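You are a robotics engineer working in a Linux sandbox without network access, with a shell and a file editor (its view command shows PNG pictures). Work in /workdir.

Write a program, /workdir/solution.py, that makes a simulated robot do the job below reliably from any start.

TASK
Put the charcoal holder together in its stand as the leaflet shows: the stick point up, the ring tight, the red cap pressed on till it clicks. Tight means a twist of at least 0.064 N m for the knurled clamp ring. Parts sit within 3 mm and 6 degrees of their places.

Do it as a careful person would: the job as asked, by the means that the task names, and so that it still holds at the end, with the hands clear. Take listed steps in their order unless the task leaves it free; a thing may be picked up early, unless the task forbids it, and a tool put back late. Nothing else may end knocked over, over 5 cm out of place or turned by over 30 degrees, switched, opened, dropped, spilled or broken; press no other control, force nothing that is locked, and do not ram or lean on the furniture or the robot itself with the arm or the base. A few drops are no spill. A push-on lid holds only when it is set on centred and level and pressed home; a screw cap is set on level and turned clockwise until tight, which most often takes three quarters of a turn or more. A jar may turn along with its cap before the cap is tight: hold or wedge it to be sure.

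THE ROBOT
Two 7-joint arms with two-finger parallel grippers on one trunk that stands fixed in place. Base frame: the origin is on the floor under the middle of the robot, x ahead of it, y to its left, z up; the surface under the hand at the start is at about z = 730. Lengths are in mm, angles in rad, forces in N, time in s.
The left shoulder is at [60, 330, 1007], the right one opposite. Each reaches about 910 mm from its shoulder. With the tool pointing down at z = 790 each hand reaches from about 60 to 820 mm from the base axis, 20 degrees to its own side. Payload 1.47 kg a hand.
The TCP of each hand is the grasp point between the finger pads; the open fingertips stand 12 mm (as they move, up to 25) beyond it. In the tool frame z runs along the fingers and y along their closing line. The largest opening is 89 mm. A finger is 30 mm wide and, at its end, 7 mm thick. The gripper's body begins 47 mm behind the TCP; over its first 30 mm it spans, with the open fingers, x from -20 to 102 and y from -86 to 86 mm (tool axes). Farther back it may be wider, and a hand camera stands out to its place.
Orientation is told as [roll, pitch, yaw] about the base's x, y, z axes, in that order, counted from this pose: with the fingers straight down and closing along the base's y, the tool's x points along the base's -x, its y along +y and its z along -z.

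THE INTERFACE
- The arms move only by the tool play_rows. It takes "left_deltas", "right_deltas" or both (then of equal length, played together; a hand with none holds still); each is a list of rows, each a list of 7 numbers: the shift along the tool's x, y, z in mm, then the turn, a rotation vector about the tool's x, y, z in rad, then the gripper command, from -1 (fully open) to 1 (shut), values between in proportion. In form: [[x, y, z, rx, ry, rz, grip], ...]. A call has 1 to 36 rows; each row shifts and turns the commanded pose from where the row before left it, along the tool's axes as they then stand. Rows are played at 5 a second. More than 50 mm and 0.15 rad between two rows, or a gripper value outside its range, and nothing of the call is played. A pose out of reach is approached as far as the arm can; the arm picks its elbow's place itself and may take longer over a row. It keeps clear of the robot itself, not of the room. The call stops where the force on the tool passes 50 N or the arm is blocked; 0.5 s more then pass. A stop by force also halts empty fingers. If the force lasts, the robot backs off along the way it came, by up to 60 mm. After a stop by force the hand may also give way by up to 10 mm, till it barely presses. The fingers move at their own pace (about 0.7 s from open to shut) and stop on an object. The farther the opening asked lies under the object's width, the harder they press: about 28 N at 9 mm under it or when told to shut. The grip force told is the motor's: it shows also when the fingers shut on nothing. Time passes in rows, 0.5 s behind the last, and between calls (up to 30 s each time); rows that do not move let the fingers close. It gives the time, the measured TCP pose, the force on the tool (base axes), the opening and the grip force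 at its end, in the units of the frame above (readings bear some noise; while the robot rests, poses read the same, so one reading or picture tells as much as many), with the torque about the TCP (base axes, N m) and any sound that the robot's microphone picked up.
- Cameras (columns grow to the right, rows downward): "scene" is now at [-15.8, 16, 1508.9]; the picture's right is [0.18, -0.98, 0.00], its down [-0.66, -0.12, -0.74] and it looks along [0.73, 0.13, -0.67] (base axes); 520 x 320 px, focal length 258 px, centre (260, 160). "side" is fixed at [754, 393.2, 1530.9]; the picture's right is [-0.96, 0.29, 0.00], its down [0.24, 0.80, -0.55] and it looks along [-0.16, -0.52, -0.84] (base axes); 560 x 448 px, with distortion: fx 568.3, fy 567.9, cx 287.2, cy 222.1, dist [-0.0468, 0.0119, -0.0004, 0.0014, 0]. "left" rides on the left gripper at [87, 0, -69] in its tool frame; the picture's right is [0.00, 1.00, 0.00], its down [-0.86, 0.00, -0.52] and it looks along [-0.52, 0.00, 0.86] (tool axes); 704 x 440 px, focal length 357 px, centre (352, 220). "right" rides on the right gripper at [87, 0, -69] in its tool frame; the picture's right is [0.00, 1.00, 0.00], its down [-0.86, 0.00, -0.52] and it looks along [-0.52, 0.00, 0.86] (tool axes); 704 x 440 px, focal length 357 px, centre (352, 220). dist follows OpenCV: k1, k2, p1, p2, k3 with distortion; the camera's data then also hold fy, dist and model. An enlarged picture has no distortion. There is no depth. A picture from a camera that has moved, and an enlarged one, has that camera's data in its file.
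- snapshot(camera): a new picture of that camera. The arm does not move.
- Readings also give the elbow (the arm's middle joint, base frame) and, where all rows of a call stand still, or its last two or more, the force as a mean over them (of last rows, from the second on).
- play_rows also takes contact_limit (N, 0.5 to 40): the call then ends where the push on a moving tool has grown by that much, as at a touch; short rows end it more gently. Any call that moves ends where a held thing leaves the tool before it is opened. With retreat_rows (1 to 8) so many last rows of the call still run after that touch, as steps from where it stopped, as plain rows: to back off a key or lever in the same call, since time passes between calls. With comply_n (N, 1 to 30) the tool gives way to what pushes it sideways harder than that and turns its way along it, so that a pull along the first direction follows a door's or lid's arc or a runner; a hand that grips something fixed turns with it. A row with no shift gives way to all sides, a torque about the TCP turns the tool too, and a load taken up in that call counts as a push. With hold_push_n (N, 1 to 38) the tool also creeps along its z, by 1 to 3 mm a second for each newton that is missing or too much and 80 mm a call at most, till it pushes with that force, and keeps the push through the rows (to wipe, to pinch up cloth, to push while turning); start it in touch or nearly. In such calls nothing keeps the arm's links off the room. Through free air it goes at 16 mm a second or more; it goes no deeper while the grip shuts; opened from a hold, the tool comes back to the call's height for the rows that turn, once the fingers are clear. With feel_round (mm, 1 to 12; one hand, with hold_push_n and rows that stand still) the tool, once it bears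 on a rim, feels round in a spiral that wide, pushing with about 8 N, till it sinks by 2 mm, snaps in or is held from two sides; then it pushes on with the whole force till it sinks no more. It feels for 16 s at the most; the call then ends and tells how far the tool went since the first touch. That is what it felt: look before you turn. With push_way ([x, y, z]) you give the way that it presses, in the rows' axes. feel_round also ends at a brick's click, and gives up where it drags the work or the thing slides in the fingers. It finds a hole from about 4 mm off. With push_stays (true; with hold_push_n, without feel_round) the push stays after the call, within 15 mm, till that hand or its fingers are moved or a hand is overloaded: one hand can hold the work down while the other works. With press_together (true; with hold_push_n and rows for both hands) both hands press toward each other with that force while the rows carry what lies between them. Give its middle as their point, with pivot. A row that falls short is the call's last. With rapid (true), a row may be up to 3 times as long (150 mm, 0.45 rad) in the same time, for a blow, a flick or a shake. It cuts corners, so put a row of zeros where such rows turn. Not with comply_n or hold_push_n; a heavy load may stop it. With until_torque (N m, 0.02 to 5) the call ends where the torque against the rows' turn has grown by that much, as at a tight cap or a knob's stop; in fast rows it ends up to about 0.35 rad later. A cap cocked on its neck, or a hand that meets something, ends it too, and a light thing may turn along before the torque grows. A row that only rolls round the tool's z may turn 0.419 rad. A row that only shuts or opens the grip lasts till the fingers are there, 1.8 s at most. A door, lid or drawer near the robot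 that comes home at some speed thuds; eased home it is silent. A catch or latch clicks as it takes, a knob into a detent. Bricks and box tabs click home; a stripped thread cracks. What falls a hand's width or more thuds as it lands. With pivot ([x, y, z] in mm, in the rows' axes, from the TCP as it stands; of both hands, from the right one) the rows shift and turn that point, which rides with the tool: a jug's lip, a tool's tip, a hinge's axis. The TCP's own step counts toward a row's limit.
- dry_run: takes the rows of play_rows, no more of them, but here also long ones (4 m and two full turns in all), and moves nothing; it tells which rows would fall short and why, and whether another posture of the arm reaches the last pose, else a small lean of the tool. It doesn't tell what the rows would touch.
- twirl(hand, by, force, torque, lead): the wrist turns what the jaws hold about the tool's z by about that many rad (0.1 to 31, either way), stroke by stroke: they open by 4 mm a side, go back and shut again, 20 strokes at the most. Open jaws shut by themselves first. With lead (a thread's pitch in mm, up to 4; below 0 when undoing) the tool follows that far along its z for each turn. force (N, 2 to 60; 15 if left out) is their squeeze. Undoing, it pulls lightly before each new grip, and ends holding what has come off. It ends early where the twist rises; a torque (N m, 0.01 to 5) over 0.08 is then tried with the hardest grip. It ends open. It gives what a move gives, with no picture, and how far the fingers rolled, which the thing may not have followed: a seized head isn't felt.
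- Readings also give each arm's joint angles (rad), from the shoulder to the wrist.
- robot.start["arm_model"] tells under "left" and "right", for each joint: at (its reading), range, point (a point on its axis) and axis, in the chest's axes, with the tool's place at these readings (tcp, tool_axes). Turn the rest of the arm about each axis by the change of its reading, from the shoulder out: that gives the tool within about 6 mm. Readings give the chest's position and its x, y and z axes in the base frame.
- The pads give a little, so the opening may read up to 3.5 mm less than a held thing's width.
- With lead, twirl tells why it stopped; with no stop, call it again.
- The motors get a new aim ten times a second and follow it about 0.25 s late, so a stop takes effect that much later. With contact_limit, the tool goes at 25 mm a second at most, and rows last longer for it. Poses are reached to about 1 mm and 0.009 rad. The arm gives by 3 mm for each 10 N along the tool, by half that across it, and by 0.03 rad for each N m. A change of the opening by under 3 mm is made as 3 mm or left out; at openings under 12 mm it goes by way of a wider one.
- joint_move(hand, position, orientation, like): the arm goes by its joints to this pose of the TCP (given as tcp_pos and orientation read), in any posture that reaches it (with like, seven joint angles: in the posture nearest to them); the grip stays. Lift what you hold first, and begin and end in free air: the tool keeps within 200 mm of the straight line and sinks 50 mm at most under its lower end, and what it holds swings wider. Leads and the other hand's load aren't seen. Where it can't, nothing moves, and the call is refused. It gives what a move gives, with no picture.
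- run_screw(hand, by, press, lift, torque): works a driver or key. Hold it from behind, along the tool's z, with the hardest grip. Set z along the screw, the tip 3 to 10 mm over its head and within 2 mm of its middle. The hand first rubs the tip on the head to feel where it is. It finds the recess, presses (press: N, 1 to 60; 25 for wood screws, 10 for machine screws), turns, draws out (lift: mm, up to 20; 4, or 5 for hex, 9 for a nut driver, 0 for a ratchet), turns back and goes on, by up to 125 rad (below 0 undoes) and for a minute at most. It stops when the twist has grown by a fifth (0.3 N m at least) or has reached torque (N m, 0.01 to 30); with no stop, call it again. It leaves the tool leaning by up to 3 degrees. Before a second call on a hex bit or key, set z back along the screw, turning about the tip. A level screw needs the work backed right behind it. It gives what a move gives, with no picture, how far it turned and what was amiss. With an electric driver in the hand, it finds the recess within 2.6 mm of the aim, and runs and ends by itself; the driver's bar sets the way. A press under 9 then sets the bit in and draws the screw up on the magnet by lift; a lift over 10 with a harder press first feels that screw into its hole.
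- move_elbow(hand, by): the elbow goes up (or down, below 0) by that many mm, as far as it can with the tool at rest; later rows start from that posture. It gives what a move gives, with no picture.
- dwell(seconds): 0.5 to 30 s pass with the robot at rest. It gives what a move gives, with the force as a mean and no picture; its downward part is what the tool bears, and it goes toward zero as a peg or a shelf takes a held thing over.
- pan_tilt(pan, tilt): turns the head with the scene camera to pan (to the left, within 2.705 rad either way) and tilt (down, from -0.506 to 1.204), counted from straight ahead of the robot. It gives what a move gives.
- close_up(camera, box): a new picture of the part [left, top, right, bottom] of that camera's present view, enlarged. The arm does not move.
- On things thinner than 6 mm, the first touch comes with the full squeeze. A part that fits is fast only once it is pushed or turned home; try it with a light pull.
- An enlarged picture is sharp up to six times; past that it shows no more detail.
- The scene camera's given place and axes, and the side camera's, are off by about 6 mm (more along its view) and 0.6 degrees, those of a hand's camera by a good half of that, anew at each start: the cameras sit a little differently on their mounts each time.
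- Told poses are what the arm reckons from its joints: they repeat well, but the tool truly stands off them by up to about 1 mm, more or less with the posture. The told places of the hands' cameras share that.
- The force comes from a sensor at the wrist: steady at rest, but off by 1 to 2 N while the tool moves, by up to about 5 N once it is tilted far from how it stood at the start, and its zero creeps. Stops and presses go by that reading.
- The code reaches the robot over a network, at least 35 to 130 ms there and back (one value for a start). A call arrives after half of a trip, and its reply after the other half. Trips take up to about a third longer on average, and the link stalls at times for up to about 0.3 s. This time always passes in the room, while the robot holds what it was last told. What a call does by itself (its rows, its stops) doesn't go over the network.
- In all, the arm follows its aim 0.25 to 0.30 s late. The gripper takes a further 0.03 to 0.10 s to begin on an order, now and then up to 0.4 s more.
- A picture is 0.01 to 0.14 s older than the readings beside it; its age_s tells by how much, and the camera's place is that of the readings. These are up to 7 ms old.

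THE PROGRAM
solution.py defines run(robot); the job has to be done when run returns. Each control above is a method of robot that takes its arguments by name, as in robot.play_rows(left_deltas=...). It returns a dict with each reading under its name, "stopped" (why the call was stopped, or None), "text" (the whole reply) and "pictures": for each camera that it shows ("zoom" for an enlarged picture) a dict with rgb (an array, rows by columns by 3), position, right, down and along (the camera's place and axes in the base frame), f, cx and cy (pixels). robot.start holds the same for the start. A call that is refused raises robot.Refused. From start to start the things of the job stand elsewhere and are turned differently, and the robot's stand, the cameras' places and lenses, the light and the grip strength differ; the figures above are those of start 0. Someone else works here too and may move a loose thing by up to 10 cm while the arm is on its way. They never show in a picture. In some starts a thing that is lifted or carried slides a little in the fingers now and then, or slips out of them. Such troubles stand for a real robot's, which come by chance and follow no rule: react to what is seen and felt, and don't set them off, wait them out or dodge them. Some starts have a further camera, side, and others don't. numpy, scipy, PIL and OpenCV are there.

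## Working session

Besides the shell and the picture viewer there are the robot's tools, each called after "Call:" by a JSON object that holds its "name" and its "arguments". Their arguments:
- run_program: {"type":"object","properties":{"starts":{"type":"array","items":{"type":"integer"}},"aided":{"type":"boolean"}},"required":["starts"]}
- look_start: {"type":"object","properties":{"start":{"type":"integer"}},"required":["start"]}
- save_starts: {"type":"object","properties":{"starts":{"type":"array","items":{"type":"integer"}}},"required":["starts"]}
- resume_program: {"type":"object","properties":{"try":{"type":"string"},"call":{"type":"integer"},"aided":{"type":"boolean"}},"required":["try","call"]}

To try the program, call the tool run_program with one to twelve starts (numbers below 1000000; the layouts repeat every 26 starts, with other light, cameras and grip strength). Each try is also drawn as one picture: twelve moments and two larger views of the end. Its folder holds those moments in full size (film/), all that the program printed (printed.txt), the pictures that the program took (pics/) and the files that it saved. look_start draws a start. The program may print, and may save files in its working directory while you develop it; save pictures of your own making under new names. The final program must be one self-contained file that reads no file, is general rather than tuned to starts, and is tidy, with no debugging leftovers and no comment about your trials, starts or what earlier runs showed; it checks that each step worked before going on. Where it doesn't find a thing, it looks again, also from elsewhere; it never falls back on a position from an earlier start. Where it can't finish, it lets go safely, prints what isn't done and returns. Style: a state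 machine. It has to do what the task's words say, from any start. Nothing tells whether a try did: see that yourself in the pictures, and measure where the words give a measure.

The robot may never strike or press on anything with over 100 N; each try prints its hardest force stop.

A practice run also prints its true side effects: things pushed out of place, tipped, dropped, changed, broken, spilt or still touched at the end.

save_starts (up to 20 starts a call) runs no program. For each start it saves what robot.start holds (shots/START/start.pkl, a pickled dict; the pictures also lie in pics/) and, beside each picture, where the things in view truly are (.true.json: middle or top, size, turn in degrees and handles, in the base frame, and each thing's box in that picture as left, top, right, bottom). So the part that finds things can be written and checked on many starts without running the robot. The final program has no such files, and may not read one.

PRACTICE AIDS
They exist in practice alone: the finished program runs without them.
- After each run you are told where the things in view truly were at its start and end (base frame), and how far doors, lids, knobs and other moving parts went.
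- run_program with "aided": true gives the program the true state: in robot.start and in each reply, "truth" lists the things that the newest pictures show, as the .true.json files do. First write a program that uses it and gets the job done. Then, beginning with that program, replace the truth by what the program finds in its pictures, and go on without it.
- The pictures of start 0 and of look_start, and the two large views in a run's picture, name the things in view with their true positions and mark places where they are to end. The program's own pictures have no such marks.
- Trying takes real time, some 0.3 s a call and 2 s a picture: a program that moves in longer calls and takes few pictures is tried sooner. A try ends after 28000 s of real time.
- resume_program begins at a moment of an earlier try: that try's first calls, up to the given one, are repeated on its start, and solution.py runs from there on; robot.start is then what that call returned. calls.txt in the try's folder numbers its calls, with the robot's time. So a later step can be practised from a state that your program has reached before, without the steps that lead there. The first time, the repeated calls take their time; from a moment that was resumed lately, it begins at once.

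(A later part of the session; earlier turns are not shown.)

```bash
cd /workdir && cat src/c_scene.py src/d_arms.py
```

```text
# ----------------------------------------------------------------------------------- the scene

HEX_TURNS = [a * UP for a in np.arange(6) * SIXTH / 6]
NO_TURN = HEX_TURNS[:1]


def blobs(mask, least):
    """The pixels of the mask's largest patches, if they have at least so many."""
    clean = cv2.morphologyEx(mask.astype(np.uint8), cv2.MORPH_OPEN, np.ones((5, 5)))
    _, labels, stats, _ = cv2.connectedComponentsWithStats(clean)
    order = 1 + np.argsort(-stats[1:, cv2.CC_STAT_AREA])
    return [np.argwhere(labels == k)[:, ::-1] for k in order[:4]
            if stats[k, cv2.CC_STAT_AREA] >= least]


def find_board(view):
    found = [(None, 0.35)]
    for pixels in blobs(view.colour("board"), 6000):
        flat = view.ground(pixels, TABLE + BOARD_TOP)[:, :2].astype(np.float32)
        (x, y), _, degrees = cv2.minAreaRect(flat)
        guess = Body(SHAPES["board"], Pose((x, y, TABLE), turn(math.radians(degrees) * UP)))
        turns = [(k * math.pi / 2 + off) * UP for k in range(4) for off in (-0.04, 0, 0.04)]
        found.append(locate([view], guess, (20, 20, 0), (5, 5, 1, 0, 0, 0.05), step=1.5,
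                            turns=turns))
    return max(found, key=lambda result: result[1])[0]


def find_stand(view):
    """The stand; unlike its pictures on the leaflet, it has the table round it."""
    found = [(None, 0.25)]
    for pixels in blobs(view.colour("stand"), 1500):
        x, y, _ = view.ground(pixels, TABLE + 15).mean(0)
        stand, quality = locate([view], Body(SHAPES["stand"], Pose((x, y, TABLE))), (18, 18, 0),
                                (3, 3, 0, 0, 0, 0.3), step=1, turns=HEX_TURNS)
        around = view.project(stand.pose.world(circle(56, 0, 5)[:, :3]))
        if view.sample(view.colour("table"), around[None]).mean() > 0.3:
            found.append((stand, quality))
    return max(found, key=lambda result: result[1])[0]


def free_depth(view):
    """How far ahead the table is seen to be free of the leaflet."""
    cells = np.stack(np.meshgrid(np.arange(400, 1100, 4), np.arange(-250, 251, 10), TABLE), -1)
    table = view.sample(view.colour("table"), view.project(cells[:, :, 0]))
    free = cv2.erode(table, np.ones((1, 3))) > 0.9
    depths = (free * cells[:, :, 0, 0]).max(1)
    return np.percentile(depths[depths > 0], 25) if depths.any() else None


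def near(body, other):
    return np.linalg.norm(body.middle - other.middle) < 25


def by_place(bodies):
    """The bodies in groups, each of those that are near its first."""
    if not bodies:
        return []
    return [[body for body in bodies if near(body, bodies[0])],
            *by_place([body for body in bodies if not near(body, bodies[0])])]


class Rest(enum.Enum):
    """How a loose part may rest, from the likeliest way on."""

    IN_PLACE = enum.auto()
    FALLEN = enum.auto()
    LEANING = enum.auto()

    def ways(self, name):
        """The part's axes, its floor's height, and its middle's height over that floor."""
        shape, sunk = SHAPES[name], PARTS[name].sunk
        leans = np.linspace(0, 2.1, round(shape.height / 3.5))[1:]
        tilts = {Rest.IN_PLACE: [0], Rest.FALLEN: [0, shape.lying_tilt], Rest.LEANING: leans}[self]
        for tilt in tilts:
            depth = sunk if tilt < 0.6 and self is not Rest.FALLEN else 0
            height = -((shape.skin - shape.middle) @ turn(tilt * Y)[2]).min()
            yaws = np.linspace(0, math.tau, 1 + int(shape.height * math.sin(tilt)), endpoint=False)
            spins = HEX_TURNS[::3 if tilt else 1] if shape.hexagonal else NO_TURN
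            for yaw, spin in itertools.product(yaws, spins):
                axes = turn(yaw * UP) @ turn(tilt * Y) @ turn(spin)
                yield axes, TABLE + BOARD_TOP, height - depth
                if self is not Rest.IN_PLACE:
                    yield axes, TABLE, height


class Scene:
    """What is known of the things on the table."""

    def __init__(self):
        self.bodies = {}
        self.built = []
        self.pegs = {}
        self.free_to = None

    def others(self, name):
        return [body for other, body in self.bodies.items() if other != name]

    def holder(self):
        """The stand and the parts that are in it."""
        return [self.bodies[name] for name in ("stand", *self.built)]

    def move_holder(self, motion):
        for name in ("stand", *self.built):
            self.bodies[name] = self.bodies[name].moved(motion)

    def note_peg(self, name):
        """Keeps in mind where on the board the part stood at first: a peg is under it."""
        if name in PEGS and name not in self.pegs:
            place = self.bodies["board"].pose.inverse() @ self.bodies[name].pose
            self.pegs[name] = Body(PEGS[name], place)

    def top(self, name=None):
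        """The height of the tallest thing, that one left out."""
        return max(body.top for body in self.others(name))

    def free_spot(self, name):
        """A place on the table well before all things, that one left out."""
        return np.array([min(body.skin[:, 0].min() for body in self.others(name)) - 120, 0, TABLE])

    def floor(self, points):
        """The height of the table or the board under the points."""
        local = self.bodies["board"].pose.local(points)
        return TABLE + BOARD_TOP * (abs(local[..., :2]) < SHAPES["board"].boxes[0, 1, :2]).all(-1)

    def seated(self, name):
        """The part as it would sit in the holder."""
        base = self.bodies[PARTS[name].base]
        x, y, _ = base.pose.world(base.shape.height * UP)
        pose = Pose((x, y, TABLE + PARTS[name].seat), self.bodies["stand"].pose.R)
        return Body(SHAPES[name], pose)

    def obstacles(self, name):
        """Points on everything but that part, with the leaflet as a wall that leans back."""
        wall = lattice((0, 400, 140), 10) + (self.free_to, 0, TABLE + 140)
        wall[:, 0] += 0.25 * (wall[:, 2] - TABLE)
        pegs = [peg.moved(self.bodies["board"].pose) for peg in self.pegs.values()]
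        return np.vstack([wall, *(body.skin for body in self.others(name) + pegs)])

    def hunt(self, view, name, rest):
        """Likely poses of the loose part in a view from high up, the best first."""
        shape = SHAPES[name]
        colour = view.colour(name)
        for other in self.bodies.keys() - {name, "board"}:
            colour[view.patch(self.bodies[other])] = 0
        colour[view.patch(Body(RAIL, self.bodies["board"].pose))] = 0
        colour = cv2.blur(colour, (5, 5))
        pixels = np.argwhere(colour > 0.3)[:, ::-1]
        pixels = pixels[pixels.sum(1) % 2 == 0]
        spots = view.ground(pixels, TABLE + BOARD_TOP)
        pixels = pixels[view.shows(spots) & (spots[:, 0] < self.free_to + 40)]
        tiles = (pixels // 40) @ (1, 100)
        marks = [(-0.25, colour), (0.25, colour)]
        if name == "barrel" and rest is not Rest.IN_PLACE:
            brass_thread = cv2.blur(view.colour("collet"), (5, 5))
            marks.append((0.44, brass_thread))
        found = []
        for axes, floor, height in rest.ways(name):
            middles = view.ground(pixels, floor + height)
            length = shape.height * axes[:, 2]
            supports = middles - np.clip(5 * axes[2, 2], -0.5, 0.5) * length
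            likely = (self.floor(supports) == floor) & (middles[:, 0] < self.free_to)
            for along, mask in marks:
                spine = view.project(middles + along * length)
                u, v = np.clip(spine.round(), 0, view.size - 1).astype(int).T
                likely &= mask[v, u] > 0.2
            for tile in np.unique(tiles[likely]):
                spots = middles[likely & (tiles == tile)]
                first = spots[len(spots) // 2]
                body = Body(shape, Pose(first - axes @ shape.middle, axes))
                outline = view.outline(body, [self.bodies["board"]], gap=2.5)
                scores = outline.scores(spots - first, 0.9)
                found.append((scores.max(), body.shifted(spots[scores.argmax()] - first)))
        picked = []
        for _, body in sorted(found, key=lambda result: -result[0]):
            alike = sum(near(other, body) for other in picked)
            if len(picked) < 36 and alike < 9 and view.shows(body.skin[::5]).mean() > 0.7:
                picked.append(body)
        fits = [self.refit([view], name, body, 2, rest) for body in picked]
        ranked = [(quality * math.sqrt(view.share(body, name)), body) for body, quality in fits]
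        return [body for rank, body in sorted(ranked, key=lambda result: -result[0]) if rank > 0.25]

    def refit(self, views, name, guess, window, rest=None):
        """The loose part near its supposed pose, and how well it fits."""
        doubt = (3, 3, 1, 0.005, 0.005, 0.1)
        if rest is Rest.LEANING:
            doubt = (3, 3, 3, 0.07, 0.07, 0.1)
            if len(views) > 1:
                guess, _ = locate(views, guess, (3, 3, 16), doubt, self.others(name),
                                  frame(unit(guess.middle - views[0].camera.p), X), step=1)
        body, quality = locate(views, guess, (window, window, 0), doubt, self.others(name))
        sunk = self.floor(body.middle) - body.bottom
        return body.shifted(sunk * UP) if 0 < sunk < 6 and not body.upright else body, quality


# ------------------------------------------------------------------------------------ the arms

TOOL_AT_ZERO = np.diag([-1.0, 1.0, -1.0])


def attitude(azimuth, tilt):
    """Tool axes with the fingers down, tilted toward `azimuth`, and the camera on that side."""
    return turn(azimuth * UP) @ turn(-tilt * Y) @ np.diag([1.0, -1.0, -1.0])


def is_level(tool):
    """Whether the tool is so flat that the forearm has to come at it from the side."""
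    return tool.axis[2] > -0.55


class Link:
    """The robot, with its newest readings and all that it has heard."""

    def __init__(self, robot):
        self.robot, self.readings, self.sounds = robot, dict(robot.start), []

    def call(self, control, **arguments):
        reply = getattr(self.robot, control)(**arguments)
        self.readings.update(reply)
        if reply.get("heard"):
            self.sounds.append(str(reply["heard"]))
        return reply


class Chain:
    """The joints of one arm."""

    def __init__(self, start, side):
        model = start["arm_model"][side]
        chest = Pose(start["chest position"], np.array(start["chest axes"]).T)
        self.at, self.limits = np.array(model["at"]), np.array(model["range"]) + (0.15, -0.15)
        self.points = chest.world(np.array(model["point"]))
        self.axes = unit(np.array(model["axis"])) @ chest.R.T
        self.tool = chest @ Pose(model["tcp"], np.array(model["tool_axes"]).T)
        self.shoulder, self.sign = self.points[0], (1 if side == "right" else -1)

    def forward(self, angles):
        """The tool's pose, how it moves (mm, 200 times rad) with each joint, and the wrist."""
        motion, points, axes = Pose(), [], []
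        for point, axis, Q in zip(self.points, self.axes,
                                  turn(self.axes * (angles - self.at)[:, None])):
            points.append(motion.world(point))
            axes.append(motion.R @ axis)
            motion = motion @ Pose(point - Q @ point, Q)
        tool = motion @ self.tool
        slopes = np.vstack([np.cross(axes, tool.p - points).T, 200 * np.transpose(axes)])
        return tool, slopes, points[5]

    def aside(self, tool):
        """How far the tool points to the left of the line from the shoulder."""
        return math.remainder(heading(tool.axis) - heading(tool.p - self.shoulder), math.tau)

    def solve(self, pose):
        """Joint angles for the pose with elbow and wrist up and the arm untwisted, or None."""
        twist = math.copysign(1.9, self.sign * self.aside(pose)) if is_level(pose) else 0
        angles = easy = np.array([self.sign * heading(pose.p - self.shoulder), 0.5, 0, 1.7,
                                  twist, 0.6, -twist])
        twists = np.array([0, 0, 1, 0, 1, 0, 0])
        ease = 1 - 0.4 * twists
        for k in range(60):
            tool, slopes, wrist = self.forward(angles)
            miss = np.append(pose.p - tool.p,
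                             200 * Rotation.from_matrix(pose.R @ tool.R.T).as_rotvec())
            if k > 15 and np.linalg.norm(miss) < 0.1:
                return angles if wrist[2] > tool.p[2] + 30 else None
            untwist = 0.3 * (easy - angles) * twists * (k < 15)
            eased = slopes * ease
            step = untwist + ease * (eased.T @ np.linalg.solve(eased @ eased.T + 25 * np.eye(6),
                                                               miss - slopes @ untwist))
            angles = np.clip(angles + step * 0.3 / max(0.3, abs(step).max()), *self.limits.T)
        return None


class Arm:
    """One arm with its gripper and its camera."""

    def __init__(self, link, side):
        self.link, self.side = link, side
        self.chain = Chain(link.robot.start, side)
        outward = -self.chain.sign
        self.home = Pose((600, 440 * outward, 1000), attitude(0.2 * outward, 0.45))
        self.mount, self.aim, self.grip = CAMERA_MOUNT, self.pose, -1.0

    def reading(self, name):
        return np.array(self.link.readings[f"{self.side}_{name}"], float)

    @property
    def pose(self):
        turned = Rotation.from_euler("xyz", self.reading("orientation")).as_matrix()
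        return Pose(self.reading("tcp_pos"), turned @ TOOL_AT_ZERO)

    @property
    def opening(self):
        return float(self.reading("width"))

    def azimuth(self, point):
        return heading(point - self.chain.shoulder)

    def play(self, rows, **limits):
        """Plays rows of shifts and turns; tells whether they ran to their end."""
        for k in range(0, len(rows), 36):
            some = [[*map(float, row), self.grip] for row in rows[k:k + 36]]
            if self.link.call("play_rows", **{f"{self.side}_deltas": some}, **limits)["stopped"]:
                self.aim = self.pose
                return False
            for row in some:
                self.aim = self.aim @ Pose(row[:3], turn(row[3:6]))
        return True

    def move(self, goal, step=30.0, **limits):
        """Goes straight to the pose, by `step` a row; tells whether nothing stopped it."""
        if np.linalg.norm(self.pose.p - self.aim.p) > 2:
            self.aim = self.pose
        way = self.aim.inverse() @ goal
        swing = Rotation.from_matrix(way.R).as_rotvec()
        n = math.ceil(max(np.linalg.norm(way.p) / step, np.linalg.norm(swing) / 0.12, 1))
        rows = [np.append(way.p @ turn(swing * k / n), swing) / n for k in range(n)]
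        return self.play(rows, **limits)

    def shift(self, shift, step=30.0, **limits):
        return self.move(self.aim.shifted(shift), step, **limits)

    def push(self, shift, rows=1):
        """Shifts the commanded pose so many times, however far the tool lags behind it."""
        return self.play([np.append(shift @ self.aim.R, (0, 0, 0))] * rows)

    def rise(self, z):
        """Goes straight up till the TCP is at least so high."""
        return self.pose.p[2] > z - 2 or self.shift((z - self.aim.p[2]) * UP)

    def settle(self, goal, point, **limits):
        """Goes to the pose and corrects till that point of the tool is where it should be."""
        free = self.move(goal, 10, **limits)
        for _ in range(4):
            miss = goal.world(point) - self.pose.world(point)
            if not free or np.linalg.norm(miss * (1, 1, 0.4)) < 0.3:
                break
            free = self.shift(0.7 * miss)
        return free

    def swing(self, goal):
        """Goes by the joints to a pose in free air; tells whether it got there."""
        angles = self.chain.solve(goal)
        if angles is None:
            return False
        orientation = Rotation.from_matrix(goal.R @ TOOL_AT_ZERO).as_euler("xyz")
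        try:
            reply = self.link.call("joint_move", hand=self.side, position=goal.p.tolist(),
                                   orientation=orientation.tolist(), like=angles.tolist())
        except self.link.robot.Refused:
            return False
        self.aim = self.pose if reply["stopped"] else goal
        return not reply["stopped"]

    def travel(self, goal):
        """Does the same, if need be by way of an easy posture or along a straight line."""
        if self.chain.solve(goal) is None:
            return False
        halfway = np.append((self.pose.p + goal.p)[:2] / 2, max(self.pose.p[2], goal.p[2]))
        easy = Pose(halfway, attitude(self.azimuth(halfway), 0.3))
        return (self.swing(goal) or (self.swing(easy) and self.swing(goal))
                or (not is_level(goal) and self.move(goal, contact_limit=8)
                    and np.linalg.norm(self.pose.p - goal.p) < 5))

    def open(self, opening):
        """Sets the opening; 0 shuts the fingers on what is between them."""
        self.grip = max(-1.0, 1 - 2 * opening / FULL_OPENING)
        self.play([np.zeros(6)])

    def rest(self, seconds=0.5):
        """Lets the arm come to rest; gives the force on the tool."""
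        self.link.call("dwell", seconds=seconds)
        return self.reading("ft_force")

    def view(self, picture):
        return View(picture, self.pose @ self.mount, Body(fingers(self.opening, 0.7), self.pose))

    def snapshot(self):
        self.rest()
        return self.link.call("snapshot", camera=self.side)["pictures"][self.side]

    def look(self):
        return self.view(self.snapshot())

    def zoom(self, points, margin):
        """An enlarged view that takes in the points and `margin` mm round them."""
        wide = self.view(self.link.robot.start["pictures"][self.side])
        pixels = wide.project(points)
        pad = margin * wide.scale(points).mean()
        low, high = pixels.min(0) - pad, pixels.max(0) + pad
        half = wide.size / 2 * np.clip(((high - low) / wide.size).max(), 1 / 6, 1)
        middle = np.clip((low + high) / 2, half, wide.size - half)
        box = np.concatenate([middle - half, middle + half]).round().astype(int).tolist()
        return self.view(self.link.call("close_up", camera=self.side, box=box)["pictures"]["zoom"])


# ------------------------------------------------------------------------------------ planning

# on_part: the tool's pose in the part's axes.
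Grasp = namedtuple("Grasp", "arm opening on_part")
REGRASP_COST = 6
SWING_ROOM = 140


def cheapest(option):
    return option[0]


def pinched(tool, body):
    """The body's pose in the tool's axes once the fingers have shut on it."""
    local = tool.inverse() @ body.pose
    axis = unit(local.axis * (1, 0, 1))
    middle = tool.local(body.middle) * (1, 0, 1)
    return Pose(middle - body.shape.height / 2 * axis, frame(axis, local.R @ X))


def lowest_finger(tool, opening):
    """The height of the fingertips' lowest corner."""
    side = opening / 2 + 7
    corners = itertools.product((-15, 15), (-side, side), [fingertip(opening)])
    return tool.world(np.array(list(corners)))[:, 2].min()


def gap_cost(tool, opening, points, for_fingers):
    """How narrow the hand's way down to this pose is; the fingers mind only `for_fingers`."""
    corners = np.array([corner for box in PALM.boxes for corner in itertools.product(*box.T)])
    gap = tool.world(corners)[:, 2].min() - TABLE
    for up in (0, 15, 40):
        local = tool.shifted(up * UP).local(points)
        near = for_fingers & (np.linalg.norm(local, axis=1) < 100)
        gap = min(gap, fingers(opening).distance(local[near]).min(initial=99),
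                  PALM.distance(local[local[:, 2] < -35]).min(initial=99))
        if gap < 1:
            return math.inf
    return 0.3 * max(0, 7 - gap)


def reach_cost(arm, tool):
    """How far the arm has to stretch to come down to this pose; infinite if it can't."""
    postures = [arm.chain.solve(tool.shifted(up * UP)) for up in (0, 950 - tool.p[2])]
    if any(angles is None for angles in postures):
        return math.inf
    return 3 * max(0, 1.05 - min(angles[3] for angles in postures))


def upright_grips(scene, name, arm):
    """Poses of the tool on a standing part, each with a cost."""
    body, part = scene.bodies[name], PARTS[name]
    grip, straight = part.grip, arm.azimuth(body.middle)
    if np.linalg.norm((body.middle - scene.bodies["stand"].middle)[:2]) < 10:
        grip = max(grip, TABLE + part.mouth + 3 - body.pose.p[2])
    offs = np.array([0, -0.35, 0.35, -0.7, 0.7])
    if body.shape.hexagonal:
        offs = (heading(body.pose.R @ Y) - straight) % SIXTH - np.array([0, SIXTH])
    corner = np.array([-15, 0, fingertip(2 * body.shape.radius)])
    for tilt, off in itertools.product((0.55, 0.7, 0.85), offs):
        axes = frame(body.pose.axis, turn((straight + off) * UP) @ X) @ attitude(0, tilt)
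        yield Pose(body.pose.world(grip * UP) - axes @ corner, axes), abs(off) + 3 * (tilt - 0.55)


def lying_grips(scene, name):
    """The same for a lying part: from above, with the fingertips just clear of its floor."""
    body = scene.bodies[name]
    shape, axis = body.shape, body.pose.axis
    floor, tip = max(body.bottom, scene.floor(body.middle)), fingertip(2 * shape.radius)
    heights = np.arange(shape.height)
    thick = body.pose.world(np.outer(heights[shape.radius_at(heights) > 0.9 * shape.radius], UP))
    for along, way, lean, roll in itertools.product(
            np.arange(-8, shape.height + 8, 5), (1, -1), (-0.4, -0.2, 0, 0.2, 0.4),
            (0, -0.15, 0.15, -0.3, 0.3)):
        across = frame(way * axis, turn(roll * axis) @ -UP)
        axes, down = across @ attitude(0, math.pi / 2 + lean), across[:, 0]
        tool = Pose(body.pose.world(along * UP) - tip * axes[:, 2], axes)
        room = (floor + 1 - lowest_finger(tool, 2 * shape.radius + 8)) / down[2]
        tool = tool.shifted(min(room, shape.radius) * down)
        x, _, z = tool.local(thick).T
        gripped = np.count_nonzero((abs(x) < 15) & (z < tip - 1.5))
        if gripped > 5:
            yield tool, 2 * abs(lean + 0.2) + 3 * abs(roll) + 0.12 * max(0, 18 - gripped)


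def early_release(name, tool, opening):
    """How far over its seat the part has to be let go, for the fingers to stay out of it."""
    return TABLE + PARTS[name].mouth + 3 - lowest_finger(tool, opening)


def way_in(scene, name, arm, place, hold, points):
    """Two poses of the tool before `place`, or None: one high enough to swing the arm to, and
    one under it from which the camera sees both the held part and the holder."""
    ahead, foot = unit(place.axis * (1, 1, 0)), (place @ hold).p
    low, high, offsets = TABLE + PARTS[name].entry + 20, scene.top(name) + 20, [-50 * ahead]
    if is_level(place):
        high += SWING_ROOM
        offsets = [side * np.cross(UP, ahead) - 75 * ahead for side in (90, -90)]
    for offset in sorted(offsets, key=lambda offset: offset @ (foot - arm.chain.shoulder)):
        poses = [place.shifted(offset + (z - foot[2]) * UP) for z in (high, low)]
        tall = points[:, 2] > low - 8
        if (np.linalg.norm((points[tall] - foot - offset)[:, :2], axis=1).min() > 25
                and gap_cost(poses[1], 40, points, tall) < math.inf
                and all(arm.chain.solve(pose) is not None for pose in poses)):
            return poses
    return None


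def best_placing(scene, name, arm, hold):
    """The cost of the best way to set the held part into the holder, and that way."""
    part, seat, best = PARTS[name], scene.seated(name).pose, (math.inf, None)
    lift = max(0, early_release(name, seat @ hold.inverse(), 20))
    if lift > part.slide or hold.axis[0] < 0:
        return best
    points = scene.obstacles(name)
    off_holder = np.linalg.norm((points - seat.p)[:, :2], axis=1) > 47
    tools = [seat.turned(spin * UP, seat.p).shifted(lift * UP) @ hold.inverse()
             for spin in np.arange(0, 6, 1 if SHAPES[name].hexagonal else 1 / 3) * SIXTH]
    offs = [abs(abs(arm.chain.aside(tool)) - (1.2 if is_level(tool) else 0)) for tool in tools]
    for off, tool in sorted(zip(offs, tools), key=cheapest):
        if off >= min(1.2, best[0]):
            break
        cost = off + gap_cost(tool, 2 * SHAPES[name].radius + 20, points, off_holder)
        if cost < best[0]:
            cost += reach_cost(arm, tool)
        way = cost < best[0] and way_in(scene, name, arm, tool, hold, points)
        if way:
            best = cost, way
    return best[0] + 0.05 * lift, best[1]


def plan_grasp(scene, name, arms, failed):
    """The best way to take the loose part, if any. The first arm is preferred, so is a grip in
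    which the part can go straight in, and poses of the tool near `failed` ones are shunned."""
    body, points = scene.bodies[name], scene.obstacles(name)
    beside = points[:, 2] > max(body.bottom, scene.floor(body.middle)) + 2
    if body.upright:
        beside &= np.linalg.norm((points - body.middle)[:, :2], axis=1) > 14
    options = []
    for arm in arms:
        grips = upright_grips(scene, name, arm) if body.upright else lying_grips(scene, name)
        for tool, cost in grips:
            tries = sum(np.linalg.norm(tool.p - other.p) + 40 * np.linalg.norm(tool.R - other.R) < 9
                        for other in failed)
            options.append((cost + 0.3 * arms.index(arm) + 2 * tries, arm, tool))
    openings = [(extra, 2 * body.shape.radius + play)
                for extra, play in ((0, 20), (0.5, 12), (1.2, 7), (2, 4))]
    best = (math.inf, None)
    for cost, arm, tool in sorted(options, key=cheapest):
        if cost >= best[0]:
            break
        narrow, opening = min((extra + gap_cost(tool, opening, points, beside), opening)
                              for extra, opening in openings)
        cost += narrow
        if cost < best[0]:
            cost += reach_cost(arm, tool)
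        if cost < best[0]:
            cost += min(REGRASP_COST, best_placing(scene, name, arm, pinched(tool, body))[0])
        best = min(best, (cost, Grasp(arm, opening, body.pose.inverse() @ tool)), key=cheapest)
    return best[1]
```

```bash
cd /workdir && cat src/e_job.py src/z_dev.py
```

```text
# --------------------------------------------------------------------------- the state machine

class State(enum.Enum):
    PREPARE = enum.auto()    # measure where the hand cameras sit
    SURVEY = enum.auto()     # find the things from high up
    APPROACH = enum.auto()   # come down over the next part, looking at it on the way
    GRASP = enum.auto()      # take it and lift it
    CARRY = enum.auto()      # bring it before the holder
    SET_DOWN = enum.auto()   # lay it on the free table, if it cannot go in as it is held
    AIM = enum.auto()        # measure it in the fingers, and the place that it goes to
    INSERT = enum.auto()     # feel it into place and let go
    CHECK = enum.auto()      # see that it sits as it should
    TIGHTEN = enum.auto()    # screw the ring tight
    PRESS = enum.auto()      # press the cap till it clicks
    CLEAR = enum.auto()      # put down what is held, and take the hands away
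    END = enum.auto()


LOOKOUTS = [(580, 0), (660, 140), (660, -140), (440, 0), (540, 330), (540, -330)]
PROBES = [(0, 0), (1.3, 0), (-1.3, 0), (0, 1.3), (0, -1.3), (2.6, 0), (-2.6, 0)]
TILTS = (0, 0.2, 0.35, 0.5, 0.65)
MOST_VISITS = 15
FITS, FITS_SURELY = 0.38, 0.55
TIGHT_TORQUE = 0.1
STROKE = 1.0
HARDEST_PRESS = 47
Sighting = namedtuple("Sighting", "quality body rest view")


class Job:
    """Each state is the method of its name, which gives the next state."""

    def __init__(self, robot):
        self.link = Link(robot)
        self.arms = [Arm(self.link, side) for side in ("left", "right")]
        self.scene = Scene()
        self.finished = []
        self.plan = self.hold = self.taken_at = self.goal = self.trouble = None
        self.failed_looks, self.failed_inserts, self.failed_grips = 0, 0, []
        self.screwed, self.twist_felt = 0.0, False

    def run(self):
        state, visits = State.PREPARE, Counter()
        while state is not State.END:
            visits[state, self.part] += 1
            if visits[state, self.part] > MOST_VISITS:
                state = self.give_up(f"'{state.name.lower()}' keeps failing for the {self.part}")
            try:
                state = getattr(self, state.name.lower())()
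            except self.link.robot.Refused as refusal:
                state = State.END if state is State.CLEAR else self.give_up(f"refused: {refusal}")
        missing = [part.step for name, part in PARTS.items() if name not in self.finished]
        if missing:
            print(f"Not done: {'; '.join(missing)} ({self.trouble}).")
        else:
            print("Done: the holder is put together, the ring tight, the cap clicked on.")

    # ---- helpers

    @property
    def part(self):
        """The part that is being worked on."""
        return next((name for name in PARTS if name not in self.finished), "cap")

    def give_up(self, trouble):
        self.trouble = trouble
        return State.CLEAR

    def again(self, trouble, state=State.SURVEY):
        print(f"{self.part}: {trouble}")
        return state

    def hands(self):
        """Both arms, the one at work first."""
        return sorted(self.arms, key=lambda arm: arm is not self.arm)

    def holds(self):
        return self.taken_at is not None and self.arm.opening > 4

    def safe_height(self):
        """A height of the TCP at which the hand, with what it holds, is clear of all things."""
        if not self.scene.bodies:
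            return self.arm.pose.p[2]
        return self.scene.top() + (120 if self.holds() else 80)

    def go(self, arm, pose):
        """Takes a hand over the things to the pose, and the other one out of its way."""
        self.arm.rise(self.safe_height())
        if is_level(self.arm.pose):
            self.arm.shift(SWING_ROOM * UP)
        if is_level(self.arm.pose) or arm is not self.arm:
            self.arm.travel(self.arm.home)
            self.arm = arm
        return arm.travel(pose)

    def lost(self):
        self.taken_at = None
        self.scene.bodies.pop(self.part, None)
        self.arm.open(min(self.plan.opening, 2 * SHAPES[self.part].radius + 12))
        self.arm.rise(self.safe_height())
        self.arm.rest(4)
        return self.again("it has left the fingers")

    def let_go(self):
        self.arm.open(self.arm.opening + 18)
        self.taken_at = None
        self.arm.shift(15 * UP, 5)

    def find_other(self, view, name):
        """A later part as it stands or lies in the wide view, or None."""
        hunts = (self.scene.hunt(view, name, rest) for rest in (Rest.IN_PLACE, Rest.FALLEN))
        return next(itertools.chain.from_iterable(hunts), None)

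    def find_next(self, view):
        """The next part, or None. Its likely poses in the wide view are tried in enlarged ones,
        and from a second point of view if it is not plainly in its place."""
        scene, name, arm, sightings = self.scene, self.part, self.arm, []

        def sight(views, guess, rest):
            body, quality = scene.refit(views, name, guess, 8, rest)
            if rest is not Rest.IN_PLACE:
                quality = min(quality, 2 * ends_fit(views, body, scene.others(name)) - 0.3)
            quality *= min(1, view.share(body, name) / 0.4)
            plain = all(close.shows(body.skin).mean() > 0.7 for close in views)
            return Sighting(plain * quality - 0.08 * (rest is Rest.LEANING), body, rest, views[0])

        for rest in Rest:
            for guesses in by_place(scene.hunt(view, name, rest))[:3]:
                close = arm.zoom(np.vstack([guess.skin for guess in guesses]), 10)
                sightings += [sight([close], guess, rest) for guess in guesses]
            sightings.sort(key=lambda sighting: -sighting.quality)
            if sightings and sightings[0].quality > FITS_SURELY + 0.1 * (rest is Rest.FALLEN):
                break
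        if not sightings or sightings[0].quality < FITS - 0.08:
            return None
        best = sightings[0]
        if best.rest is not Rest.IN_PLACE or best.quality < FITS_SURELY:
            arm.shift(math.copysign(90, best.body.middle[1] - arm.aim.p[1]) * Y)
            arm.rest()
            second = arm.zoom(best.body.skin, 20)
            best = max((sight([other.view, second], other.body, other.rest)
                        for other in sightings[:10] if near(other.body, best.body)),
                       key=lambda sighting: sighting.quality)
        return best.body if best.quality > FITS else None

    def find_holder(self, view):
        """Finds the stand in a wide view, and with it the parts that are in it."""
        stand = find_stand(view)
        if stand and self.scene.built:
            self.scene.move_holder(Pose(stand.pose.p - self.scene.bodies["stand"].pose.p))
        elif stand:
            self.scene.bodies["stand"] = stand
        return stand is not None

    def sight_holder(self, name):
        """Measures where that piece of the holder is now; tells whether it was seen."""
        guess = self.scene.bodies[name]
        close = self.arm.zoom(guess.skin[guess.skin[:, 2] > guess.top - 12], 10)
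        hiding = [body for body in self.scene.holder() if body is not guess]
        spin = 0.3 if guess.shape.hexagonal else 0
        turns = HEX_TURNS if guess.shape.hexagonal else NO_TURN
        body, quality = locate([close], guess, (6, 6, 0), (3, 3, 0, 0, 0, spin), hiding,
                               turns=turns)
        if quality > FITS:
            self.scene.move_holder(Pose(body.pose.p - guess.pose.p))
            self.scene.bodies[name] = body
        return quality > FITS

    def sight_held(self):
        """The held part's pose, or None if it is not seen between the fingers."""
        tool = self.arm.pose
        guess = Body(SHAPES[self.part], tool @ self.hold)
        close = self.arm.zoom(np.vstack([guess.skin, guess.skin - 12 * UP]), 6)
        axes = frame(guess.pose.axis, tool.axis)
        spin = 0.05 if guess.shape.hexagonal else 0
        steady = locate([close], guess, (1.5, 1, 0), (1, 1, 1, 0.003, 0.02, spin), axes=axes)
        doubt, swings = (3, 1, 4, 0.003, 0.05, spin), np.outer((0, -0.12, 0.12), axes[:, 1])
        rough = [locate([close], guess.shifted(slide * axes[:, 2]), (6, 0, 4), doubt, axes=axes,
                        turns=swings)[0] for slide in (-24, -16, -8, 0, 8)]
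        spins = [axes @ vector for vector in (HEX_TURNS if spin else NO_TURN)]
        slid = max((locate([close], body, (1, 0.5, 1), doubt, axes=axes, turns=spins)
                    for body in rough), key=lambda fit: fit[1])
        slid = locate([close], slid[0], (0, 0, 0), doubt, axes=axes)
        body, quality = slid if slid[1] > steady[1] + 0.08 else steady
        return body.pose if quality > FITS else None

    def come_over(self, opening, swing):
        """Brings a hand over the part in the holder, as steep as it can be while it turns by
        `swing` to either side, and measures the part; tells whether that went well."""
        body = self.scene.bodies[self.part]
        above = body.pose.world((body.shape.height + 60) * UP)
        for tilt, arm in itertools.product(TILTS, self.arms):
            poses = [Pose(above, attitude(arm.azimuth(above) + off, tilt))
                     for off in (0, -swing, swing)]
            if all(arm.chain.solve(pose) is not None for pose in poses):
                if not self.go(arm, poses[0]):
                    return False
                arm.open(opening)
                arm.rest()
                return self.sight_holder(self.part)
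        return False

    def twirl_ring(self, by, torque):
        """Screws with the wrist; gives the turn made, and whether the twist rose to tight."""
        turned, stopped = 0.0, None
        for _ in range(4):
            if stopped or turned > abs(by) - 1:
                break
            reply = self.link.call("twirl", hand=self.arm.side, by=by - math.copysign(turned, by),
                                   force=15, lead=math.copysign(1, by), torque=torque)
            turned += abs(reply["fingers rolled"])
            stopped = reply["stopped"]
        self.arm.aim = self.arm.pose
        return turned, "torque" in (stopped or "")

    def stroke_ring(self, by, torque):
        """Does the same with a leaning hand, which goes round the ring in short strokes."""
        arm, middle, way = self.arm, self.arm.aim, math.copysign(1, by)
        start, end = (middle.turned(side * way * STROKE / 2 * UP, middle.p) for side in (1, -1))
        turned, stops = 0.0, 0
        while turned < abs(by) and stops < 2:
            arm.move(start)
            arm.open(0)
            stops = 0 if arm.move(end, until_torque=1.3 * torque) else stops + 1
            turned += abs(math.remainder(heading(start.axis) - heading(arm.pose.axis), math.tau))
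            arm.open(38)
        return turned, stops == 2

    def clicked(self):
        return any("snap" in sound or "click" in sound for sound in self.link.sounds)

    # ---- states

    def prepare(self):
        for arm in self.arms:
            arm.open(FULL_OPENING)
            for shift in ((0, 0, 0), (-100, 0, 0), (-60, 120 * arm.chain.sign, -40)):
                mount = arm.travel(arm.home.shifted(shift)) and measure_mount(arm.snapshot())
                if mount:
                    arm.mount = mount
                    break
            else:
                return self.give_up(f"the {arm.side} camera does not show its fingers")
        return State.SURVEY

    def survey(self):
        scene = self.scene
        if self.failed_looks >= len(LOOKOUTS):
            return self.give_up(f"the {self.part} or its place cannot be found or reached")
        x, y = LOOKOUTS[self.failed_looks]
        self.failed_looks += 1
        arm = self.arm if y == 0 or self.holds() else self.arms[y < 0]
        if not self.go(arm, Pose((x, y, 1010), attitude(0, 0.55))):
            return State.SURVEY
        if self.holds():
            return State.CARRY if self.find_holder(arm.look()) else State.SURVEY
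        self.taken_at = None
        arm.open(FULL_OPENING)
        view = arm.look()
        board = find_board(view)
        if board and ("board" not in scene.bodies or view.shows(board.skin[::9]).mean() > 0.8):
            scene.bodies["board"] = board
        if scene.free_to is None or x >= LOOKOUTS[0][0]:
            scene.free_to = free_depth(view) or scene.free_to
        self.find_holder(view)
        if not {"stand", "board"} <= scene.bodies.keys():
            return self.again("the stand or the board is not in sight")
        if self.part in scene.built:
            return State.CHECK
        for name in sorted(PARTS, key=lambda name: name == self.part and self.plan is not None):
            if name not in scene.built:
                body = scene.bodies.pop(name, None)
                if not body or view.shows(body.skin).all():
                    body = self.find_other(view, name)
                if body:
                    scene.bodies[name] = body
        scene.bodies.pop(self.part, None)
        body = self.find_next(view)
        if body:
            scene.bodies[self.part] = body
            return State.APPROACH
        may_be_in = self.hold is not None and self.failed_looks == 1
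        return self.again("not in sight", State.CHECK if may_be_in else State.SURVEY)

    def approach(self):
        scene, name = self.scene, self.part
        if name not in scene.bodies:
            return State.SURVEY
        plan = plan_grasp(scene, name, self.hands(), self.failed_grips)
        if plan is None:
            return self.again("no hand can get at it as it seems to lie")
        self.plan, body = plan, scene.bodies[name]
        tool = body.pose @ plan.on_part
        self.failed_grips.append(tool)
        if not self.go(plan.arm, tool.shifted((self.safe_height() - tool.p[2]) * UP)):
            return self.again("the way to it is barred")
        self.arm.open(plan.opening)
        for window in (7, 3):
            self.arm.rest()
            body, quality = scene.refit([self.arm.zoom(body.skin, window + 4)], name, body, window)
            if quality < FITS:
                return self.again("it is not where it was")
            scene.bodies[name] = body
            tool = body.pose @ plan.on_part
            above = (body.top + 10 - lowest_finger(tool, plan.opening)) * UP
            if not self.arm.move(tool.shifted(above), 10, contact_limit=6):
                return self.again("the hand met something")
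        self.failed_looks = 0
        return State.GRASP

    def grasp(self):
        scene, name, arm = self.scene, self.part, self.arm
        body = scene.bodies[name]
        tool = body.pose @ self.plan.on_part
        if body.upright:
            arm.move(tool, 5, contact_limit=5)
        elif arm.move(tool.shifted(4 * UP), 4, contact_limit=4):
            arm.shift(-6 * UP, 0.7, contact_limit=2)
        if arm.pose.p[2] > tool.p[2] + 4:
            return self.again("the fingers met something")
        arm.open(0)
        if abs(arm.opening - 2 * body.shape.radius) > 4.5:
            return self.lost()
        self.taken_at, self.hold = arm.pose, pinched(arm.pose, body)
        self.failed_inserts, self.failed_grips = 0, []
        self.link.sounds.clear()
        scene.note_peg(name)
        if name in scene.built:
            scene.built.remove(name)
        arm.shift(20 * (body.pose.axis if body.upright else UP), 5)
        return State.CARRY

    def carry(self):
        scene, name, arm, hold = self.scene, self.part, self.arm, self.hold
        if not self.holds():
            return self.lost()
        _, way = best_placing(scene, name, arm, hold)
        if way is None:
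            return State.SET_DOWN
        high, low = way
        clear = scene.top(name) + 20
        arm.rise(arm.pose.p[2] + clear - Body(SHAPES[name], arm.pose @ hold).bottom)
        if self.holds() and is_level(high) and not is_level(arm.pose):
            back = np.clip(arm.pose.p[0] - scene.free_spot(name)[0], 0, 100)
            arm.shift(SWING_ROOM * UP - back * X)
        there = self.holds() and arm.travel(high)
        down = there and arm.move(low, 10, contact_limit=5)
        arm.rest()
        if not self.holds():
            return self.lost()
        if not there:
            return self.again("it cannot be brought to the holder so", State.SET_DOWN)
        return State.AIM if down else self.again("it met something on the way")

    def set_down(self):
        scene, name, arm = self.scene, self.part, self.arm
        held = Body(SHAPES[name], self.taken_at @ self.hold)
        tilt = 0 if held.upright else held.shape.lying_tilt
        level = self.taken_at.turned((tilt - held.tilt) * unit(np.cross(UP, held.pose.axis)), UP)
        spot = scene.free_spot(name)
        for way in (-arm.chain.sign * math.pi / 2, 0, arm.chain.sign * math.pi / 2):
            tool = level.turned((way - heading(level.R @ X)) * UP, UP)
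            held = Body(held.shape, tool @ self.hold)
            tool = tool.shifted((spot - held.middle) * (1, 1, 0) + (TABLE - held.bottom) * UP)
            if self.go(arm, tool.shifted((self.safe_height() - tool.p[2]) * UP)):
                break
        else:
            return self.give_up(f"the {name} cannot be brought to the holder")
        if arm.move(tool.shifted(30 * UP), 20):
            arm.shift(-34 * UP, 1.5, contact_limit=2)
        if not self.holds():
            return self.lost()
        scene.bodies[name] = Body(held.shape, arm.pose @ self.hold)
        self.let_go()
        self.hold = None
        return State.SURVEY

    def aim(self):
        scene, name, arm = self.scene, self.part, self.arm
        held = self.sight_held()
        if held:
            self.hold = arm.pose.inverse() @ held
        else:
            print(f"{name}: not made out in the fingers, going by feel")
            held = arm.pose @ self.hold
        if not self.sight_holder(PARTS[name].base):
            return self.again("the holder is not where it was")
        seat = scene.seated(name).pose
        axes = frame(UP, held.R @ X)
        if SHAPES[name].hexagonal:
            axes = turn(math.remainder(heading(seat.R @ X) - heading(axes @ X), SIXTH) * UP) @ axes
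        self.goal = Pose(seat.p, axes)
        self.failed_looks = 0
        return State.INSERT

    def insert(self):
        name, arm, hold = self.part, self.arm, self.hold
        part, home = PARTS[name], self.goal @ hold.inverse()
        lift = max(-3, early_release(name, home, arm.opening))
        hover = part.entry + 4 - part.seat
        ahead = frame(UP, home.axis)

        def over_seat():
            return arm.pose.world(hold.p)[2] - self.goal.p[2]

        arm.move(home.shifted(max(over_seat(), hover + 10) * UP), 20)
        for probe in PROBES:
            arm.settle(home.shifted(ahead @ (*probe, 0) + hover * UP), hold.p, contact_limit=4)
            for limit in (3, 5, 8):
                arm.shift((lift - over_seat()) * UP, 1.2, contact_limit=limit)
                if not self.holds():
                    return self.lost()
                if over_seat() < max(lift, 0) + 3.5:
                    self.let_go()
                    self.scene.bodies[name] = self.scene.seated(name)
                    return State.CHECK
                if over_seat() > part.entry - part.seat - 1:
                    break
            arm.shift(max(0, hover - over_seat()) * UP, 3)
        self.failed_inserts += 1
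        return self.again("it does not go in",
                          State.CARRY if self.failed_inserts % 3 else State.SET_DOWN)

    def check(self):
        scene, name = self.scene, self.part
        guess = scene.seated(name)
        top = guess.pose.world(guess.shape.height * UP)
        views = []
        for back in (0, 90):
            for arm in self.hands():
                axes = attitude(arm.azimuth(top), 0.6)
                pose = Pose(top + 75 * UP - back * unit(axes[:, 2] * (1, 1, 0)), axes)
                if arm.chain.solve(pose) is not None and self.go(arm, pose):
                    arm.open(60)
                    arm.rest()
                    views.append(arm.zoom(np.vstack([guess.skin, top + 15 * UP]), 6))
                    break
        if name in scene.built:
            scene.built.remove(name)
        turns = HEX_TURNS if guess.shape.hexagonal else NO_TURN
        body, quality = locate(views, guess.shifted(7 * UP), (4, 4, 12), (2, 2, 3, 0.01, 0.01, 0.1),
                               scene.holder(), turns=turns)
        proud = body.pose.p[2] - guess.pose.p[2]
        felt_in = name in scene.bodies
        if quality < (FITS if felt_in else 0.5) or proud < -5:
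            scene.bodies.pop(name, None)
            return self.again("not seen in the holder")
        scene.bodies[name] = body
        self.failed_looks = 0
        if proud > 3:
            return self.again("it stands too high", State.APPROACH)
        scene.move_holder(Pose((body.pose.p - guess.pose.p) * (1, 1, 0)))
        scene.built.append(name)
        if name == "ring" and not (self.twist_felt and (self.screwed > 12 or proud < -1.8)):
            return State.TIGHTEN
        if name == "cap" and not self.clicked():
            return State.PRESS
        self.finished.append(name)
        self.hold = None
        return State.CLEAR if name == "cap" else State.APPROACH

    def tighten(self):
        if not self.come_over(44, STROKE / 2):
            return self.again("it is not where it was")
        arm, ring = self.arm, self.scene.bodies["ring"]
        tool = Pose(ring.pose.p + 30 * UP, arm.aim.R)
        arm.move(tool.shifted(40 * UP), 10)
        if not arm.settle(tool, np.zeros(3), contact_limit=5):
            return self.again("the fingers met something", State.CHECK)
        screw = self.twirl_ring if tool.axis[2] < -0.999 else self.stroke_ring
        if self.twist_felt:
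            print("ring: it jams before the end of its thread, and is turned back")
            screw(-self.screwed - 2, 1.3 * TIGHT_TORQUE)
            self.screwed, self.twist_felt = 0.0, False
        else:
            turned, self.twist_felt = screw(26.0, TIGHT_TORQUE)
            self.screwed += turned
        arm.open(44)
        return State.CHECK

    def press(self):
        if not self.come_over(44, 0):
            return self.again("it is not where it was")
        arm, cap = self.arm, self.scene.bodies["cap"]
        arm.open(0)
        point = np.array([0 if arm.aim.axis[2] < -0.999 else -14, 0, fingertip(0)])
        top = cap.pose.world(cap.shape.height * UP)
        arm.settle(Pose(top + 5 * UP - arm.aim.R @ point, arm.aim.R), point, contact_limit=5)
        unloaded = arm.rest()[2]
        arm.shift(-10 * UP, 1, contact_limit=3)
        steps = 0
        while (not self.clicked() and steps < 50
               and arm.reading("ft_force")[2] - unloaded < HARDEST_PRESS):
            drift = (top - arm.pose.world(point)) * (1, 1, 0)
            arm.push(0.25 * drift - 1.5 * UP)
            steps += 1
        arm.push(5 * UP, rows=2 + steps // 3)
        return State.CHECK

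    def clear(self):
        arm = self.arm
        if self.holds():
            self.go(arm, self.taken_at.shifted((self.safe_height() - self.taken_at.p[2]) * UP))
            arm.move(self.taken_at, 4, contact_limit=3)
            self.let_go()
        self.go(arm, arm.home)
        return State.END


def run(robot):
    Job(robot).run()


# ======================= development harness (not part of the final program)
import sys, pickle, time, traceback, contextlib
np.set_printoptions(precision=1, suppress=True, linewidth=200)
DEV = dict(drop=None)
class Rec:
    def __init__(s, robot):
        s._r=robot; s.start=robot.start; s.Refused=robot.Refused; s.truth={}; s.log=open('log.txt','w'); s.n=0; s.last=dict(robot.start); s.note(robot.start); s.hook=None
    def note(s,r):
        for t in r.get('truth',[]) or []: s.truth[t['name'].split()[-1]]=t
    def __getattr__(s,name):
        f=getattr(s._r,name)
        def call(**k):
            if s.hook: k=s.hook(name,k) or k
            try: r=f(**k)
            except s.Refused as e: print('REFUSED',name,{a:np.round(b,1) for a,b in k.items() if a in('position','like')},str(e)[:300],file=s.log,flush=True); raise
            s.n+=1; s.note(r); s.last.update(r)
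            h=k.get('hand') or k.get('camera') or ('left' if 'left_deltas' in k else 'right' if 'right_deltas' in k else None)
            o=f"{s.n} {name} "+' '.join(f"{a}={len(b) if 'deltas' in a else b}" for a,b in k.items() if a not in('like','position','orientation'))
            if h and h+'_tcp_pos' in r: o+=f" -> {r[h+'_tcp_pos']} F{r[h+'_ft_force']} T{r[h+'_wrist_torque']} w{r[h+'_width']}/{r[h+'_grip_force']} q{np.array(r[h+'_joint angles'])} t{r['time_s']}"
            if r.get('stopped') or r.get('heard'): o+=f" STOP {r.get('stopped')} HEARD {r.get('heard')}"
            if 'out of reach' in r.get('text',''): o+=' OUT-OF-REACH'
            print(o,file=s.log,flush=True); return r
        return call
class Tee:
    def __init__(s,*f): s.f=f
    def write(s,t):
        for f in s.f: f.write(t)
    def flush(s): pass
def run(robot):
    rec=Rec(robot); fits=[]; g=globals(); loc=g['locate']; t0=time.time()
    def logged(views,guess,window,doubt,hiding=(),*a,**k):
        b,q=loc(views,guess,window,doubt,hiding,*a,**k)
        if views and views[0].f>400:
            n=[m for m in SHAPES if SHAPES[m] is b.shape][0]; t=rec.truth.get(n)
            print(f"   FIT {n} q={q:.2f} moved={b.pose.p-guess.pose.p} mid={b.middle} tilt={math.degrees(math.acos(min(1,b.pose.axis[2]))):.1f}",
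                  f"err={b.middle-t['centre']} true_tilt={t['tilt']}" if t else '',file=rec.log)
            for v in (views if job.now!='survey' or q>0.5 else []):
                im=v.rgb.copy()
                for x,y in v.project(v.outline(b,hiding,1.5).points): cv2.circle(im,(int(x*16),int(y*16)),16,(0,255,255),-1,cv2.LINE_AA,4)
                cv2.putText(im,f"{rec.n} {job.now} {n} {q:.2f}",(4,24),0,0.8,(255,255,0),2); fits.append(cv2.resize(im,None,fx=.5,fy=.5,interpolation=cv2.INTER_AREA))
        return b,q
    g['locate']=logged
    metas=[]; av=Arm.view
    def view(arm,picture):
        v=av(arm,picture)
        if picture is not robot.start['pictures'][arm.side]:
            metas.append(dict(n=rec.n,state=job.now,part=job.part,side=arm.side,f=v.f,centre=v.centre,cam=(v.camera.p,v.camera.R),tool=(arm.pose.p,arm.pose.R),opening=arm.opening,truth={k:dict(t) for k,t in rec.truth.items()},
                 built=list(job.scene.built),free_to=job.scene.free_to,hold=job.hold and (job.hold.p,job.hold.R),bodies={k:(b.pose.p,b.pose.R) for k,b in job.scene.bodies.items()},png=cv2.imencode('.png',picture['rgb'])[1]))
        return v
    Arm.view=view
    job=Job(rec); job.now=''
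    for st in State:
        n=st.name.lower()
        if hasattr(job,n):
            def wrap(f=getattr(job,n),n=n):
                job.now=n; print('==',n,job.part,job.arm.side,round(time.time()-t0),file=rec.log); r=f()
                if n=='approach' and job.plan: p=job.plan; print('   PLAN',p.arm.side,p.opening,'tilt',round(math.acos(-p.on_part.axis[2]),2),'along',round(p.on_part.world(22*UP)[2]),file=rec.log)
                return r
            setattr(job,n,wrap)
    if 'setup' in g: g['setup'](job,rec)
    try:
        with contextlib.redirect_stdout(Tee(sys.stdout,rec.log)): job.run()
    except Exception: traceback.print_exc(file=sys.stdout)
    finally:
        pickle.dump(metas,open('views.pkl','wb')); Arm.view=av; g['locate']=loc; print('real',round(time.time()-t0),'calls',rec.n,'sim',rec.last['time_s'])
        for k in range(0,len(fits),30):
            F=fits[k:k+30]; M=np.zeros((220*((len(F)+4)//5),352*5,3),np.uint8)
            for i,im in enumerate(F): M[i//5*220:i//5*220+im.shape[0],i%5*352:i%5*352+im.shape[1]]=im[:220,:352]
            cv2.imwrite(f'fits{k//30}.jpg',M[...,::-1])
```

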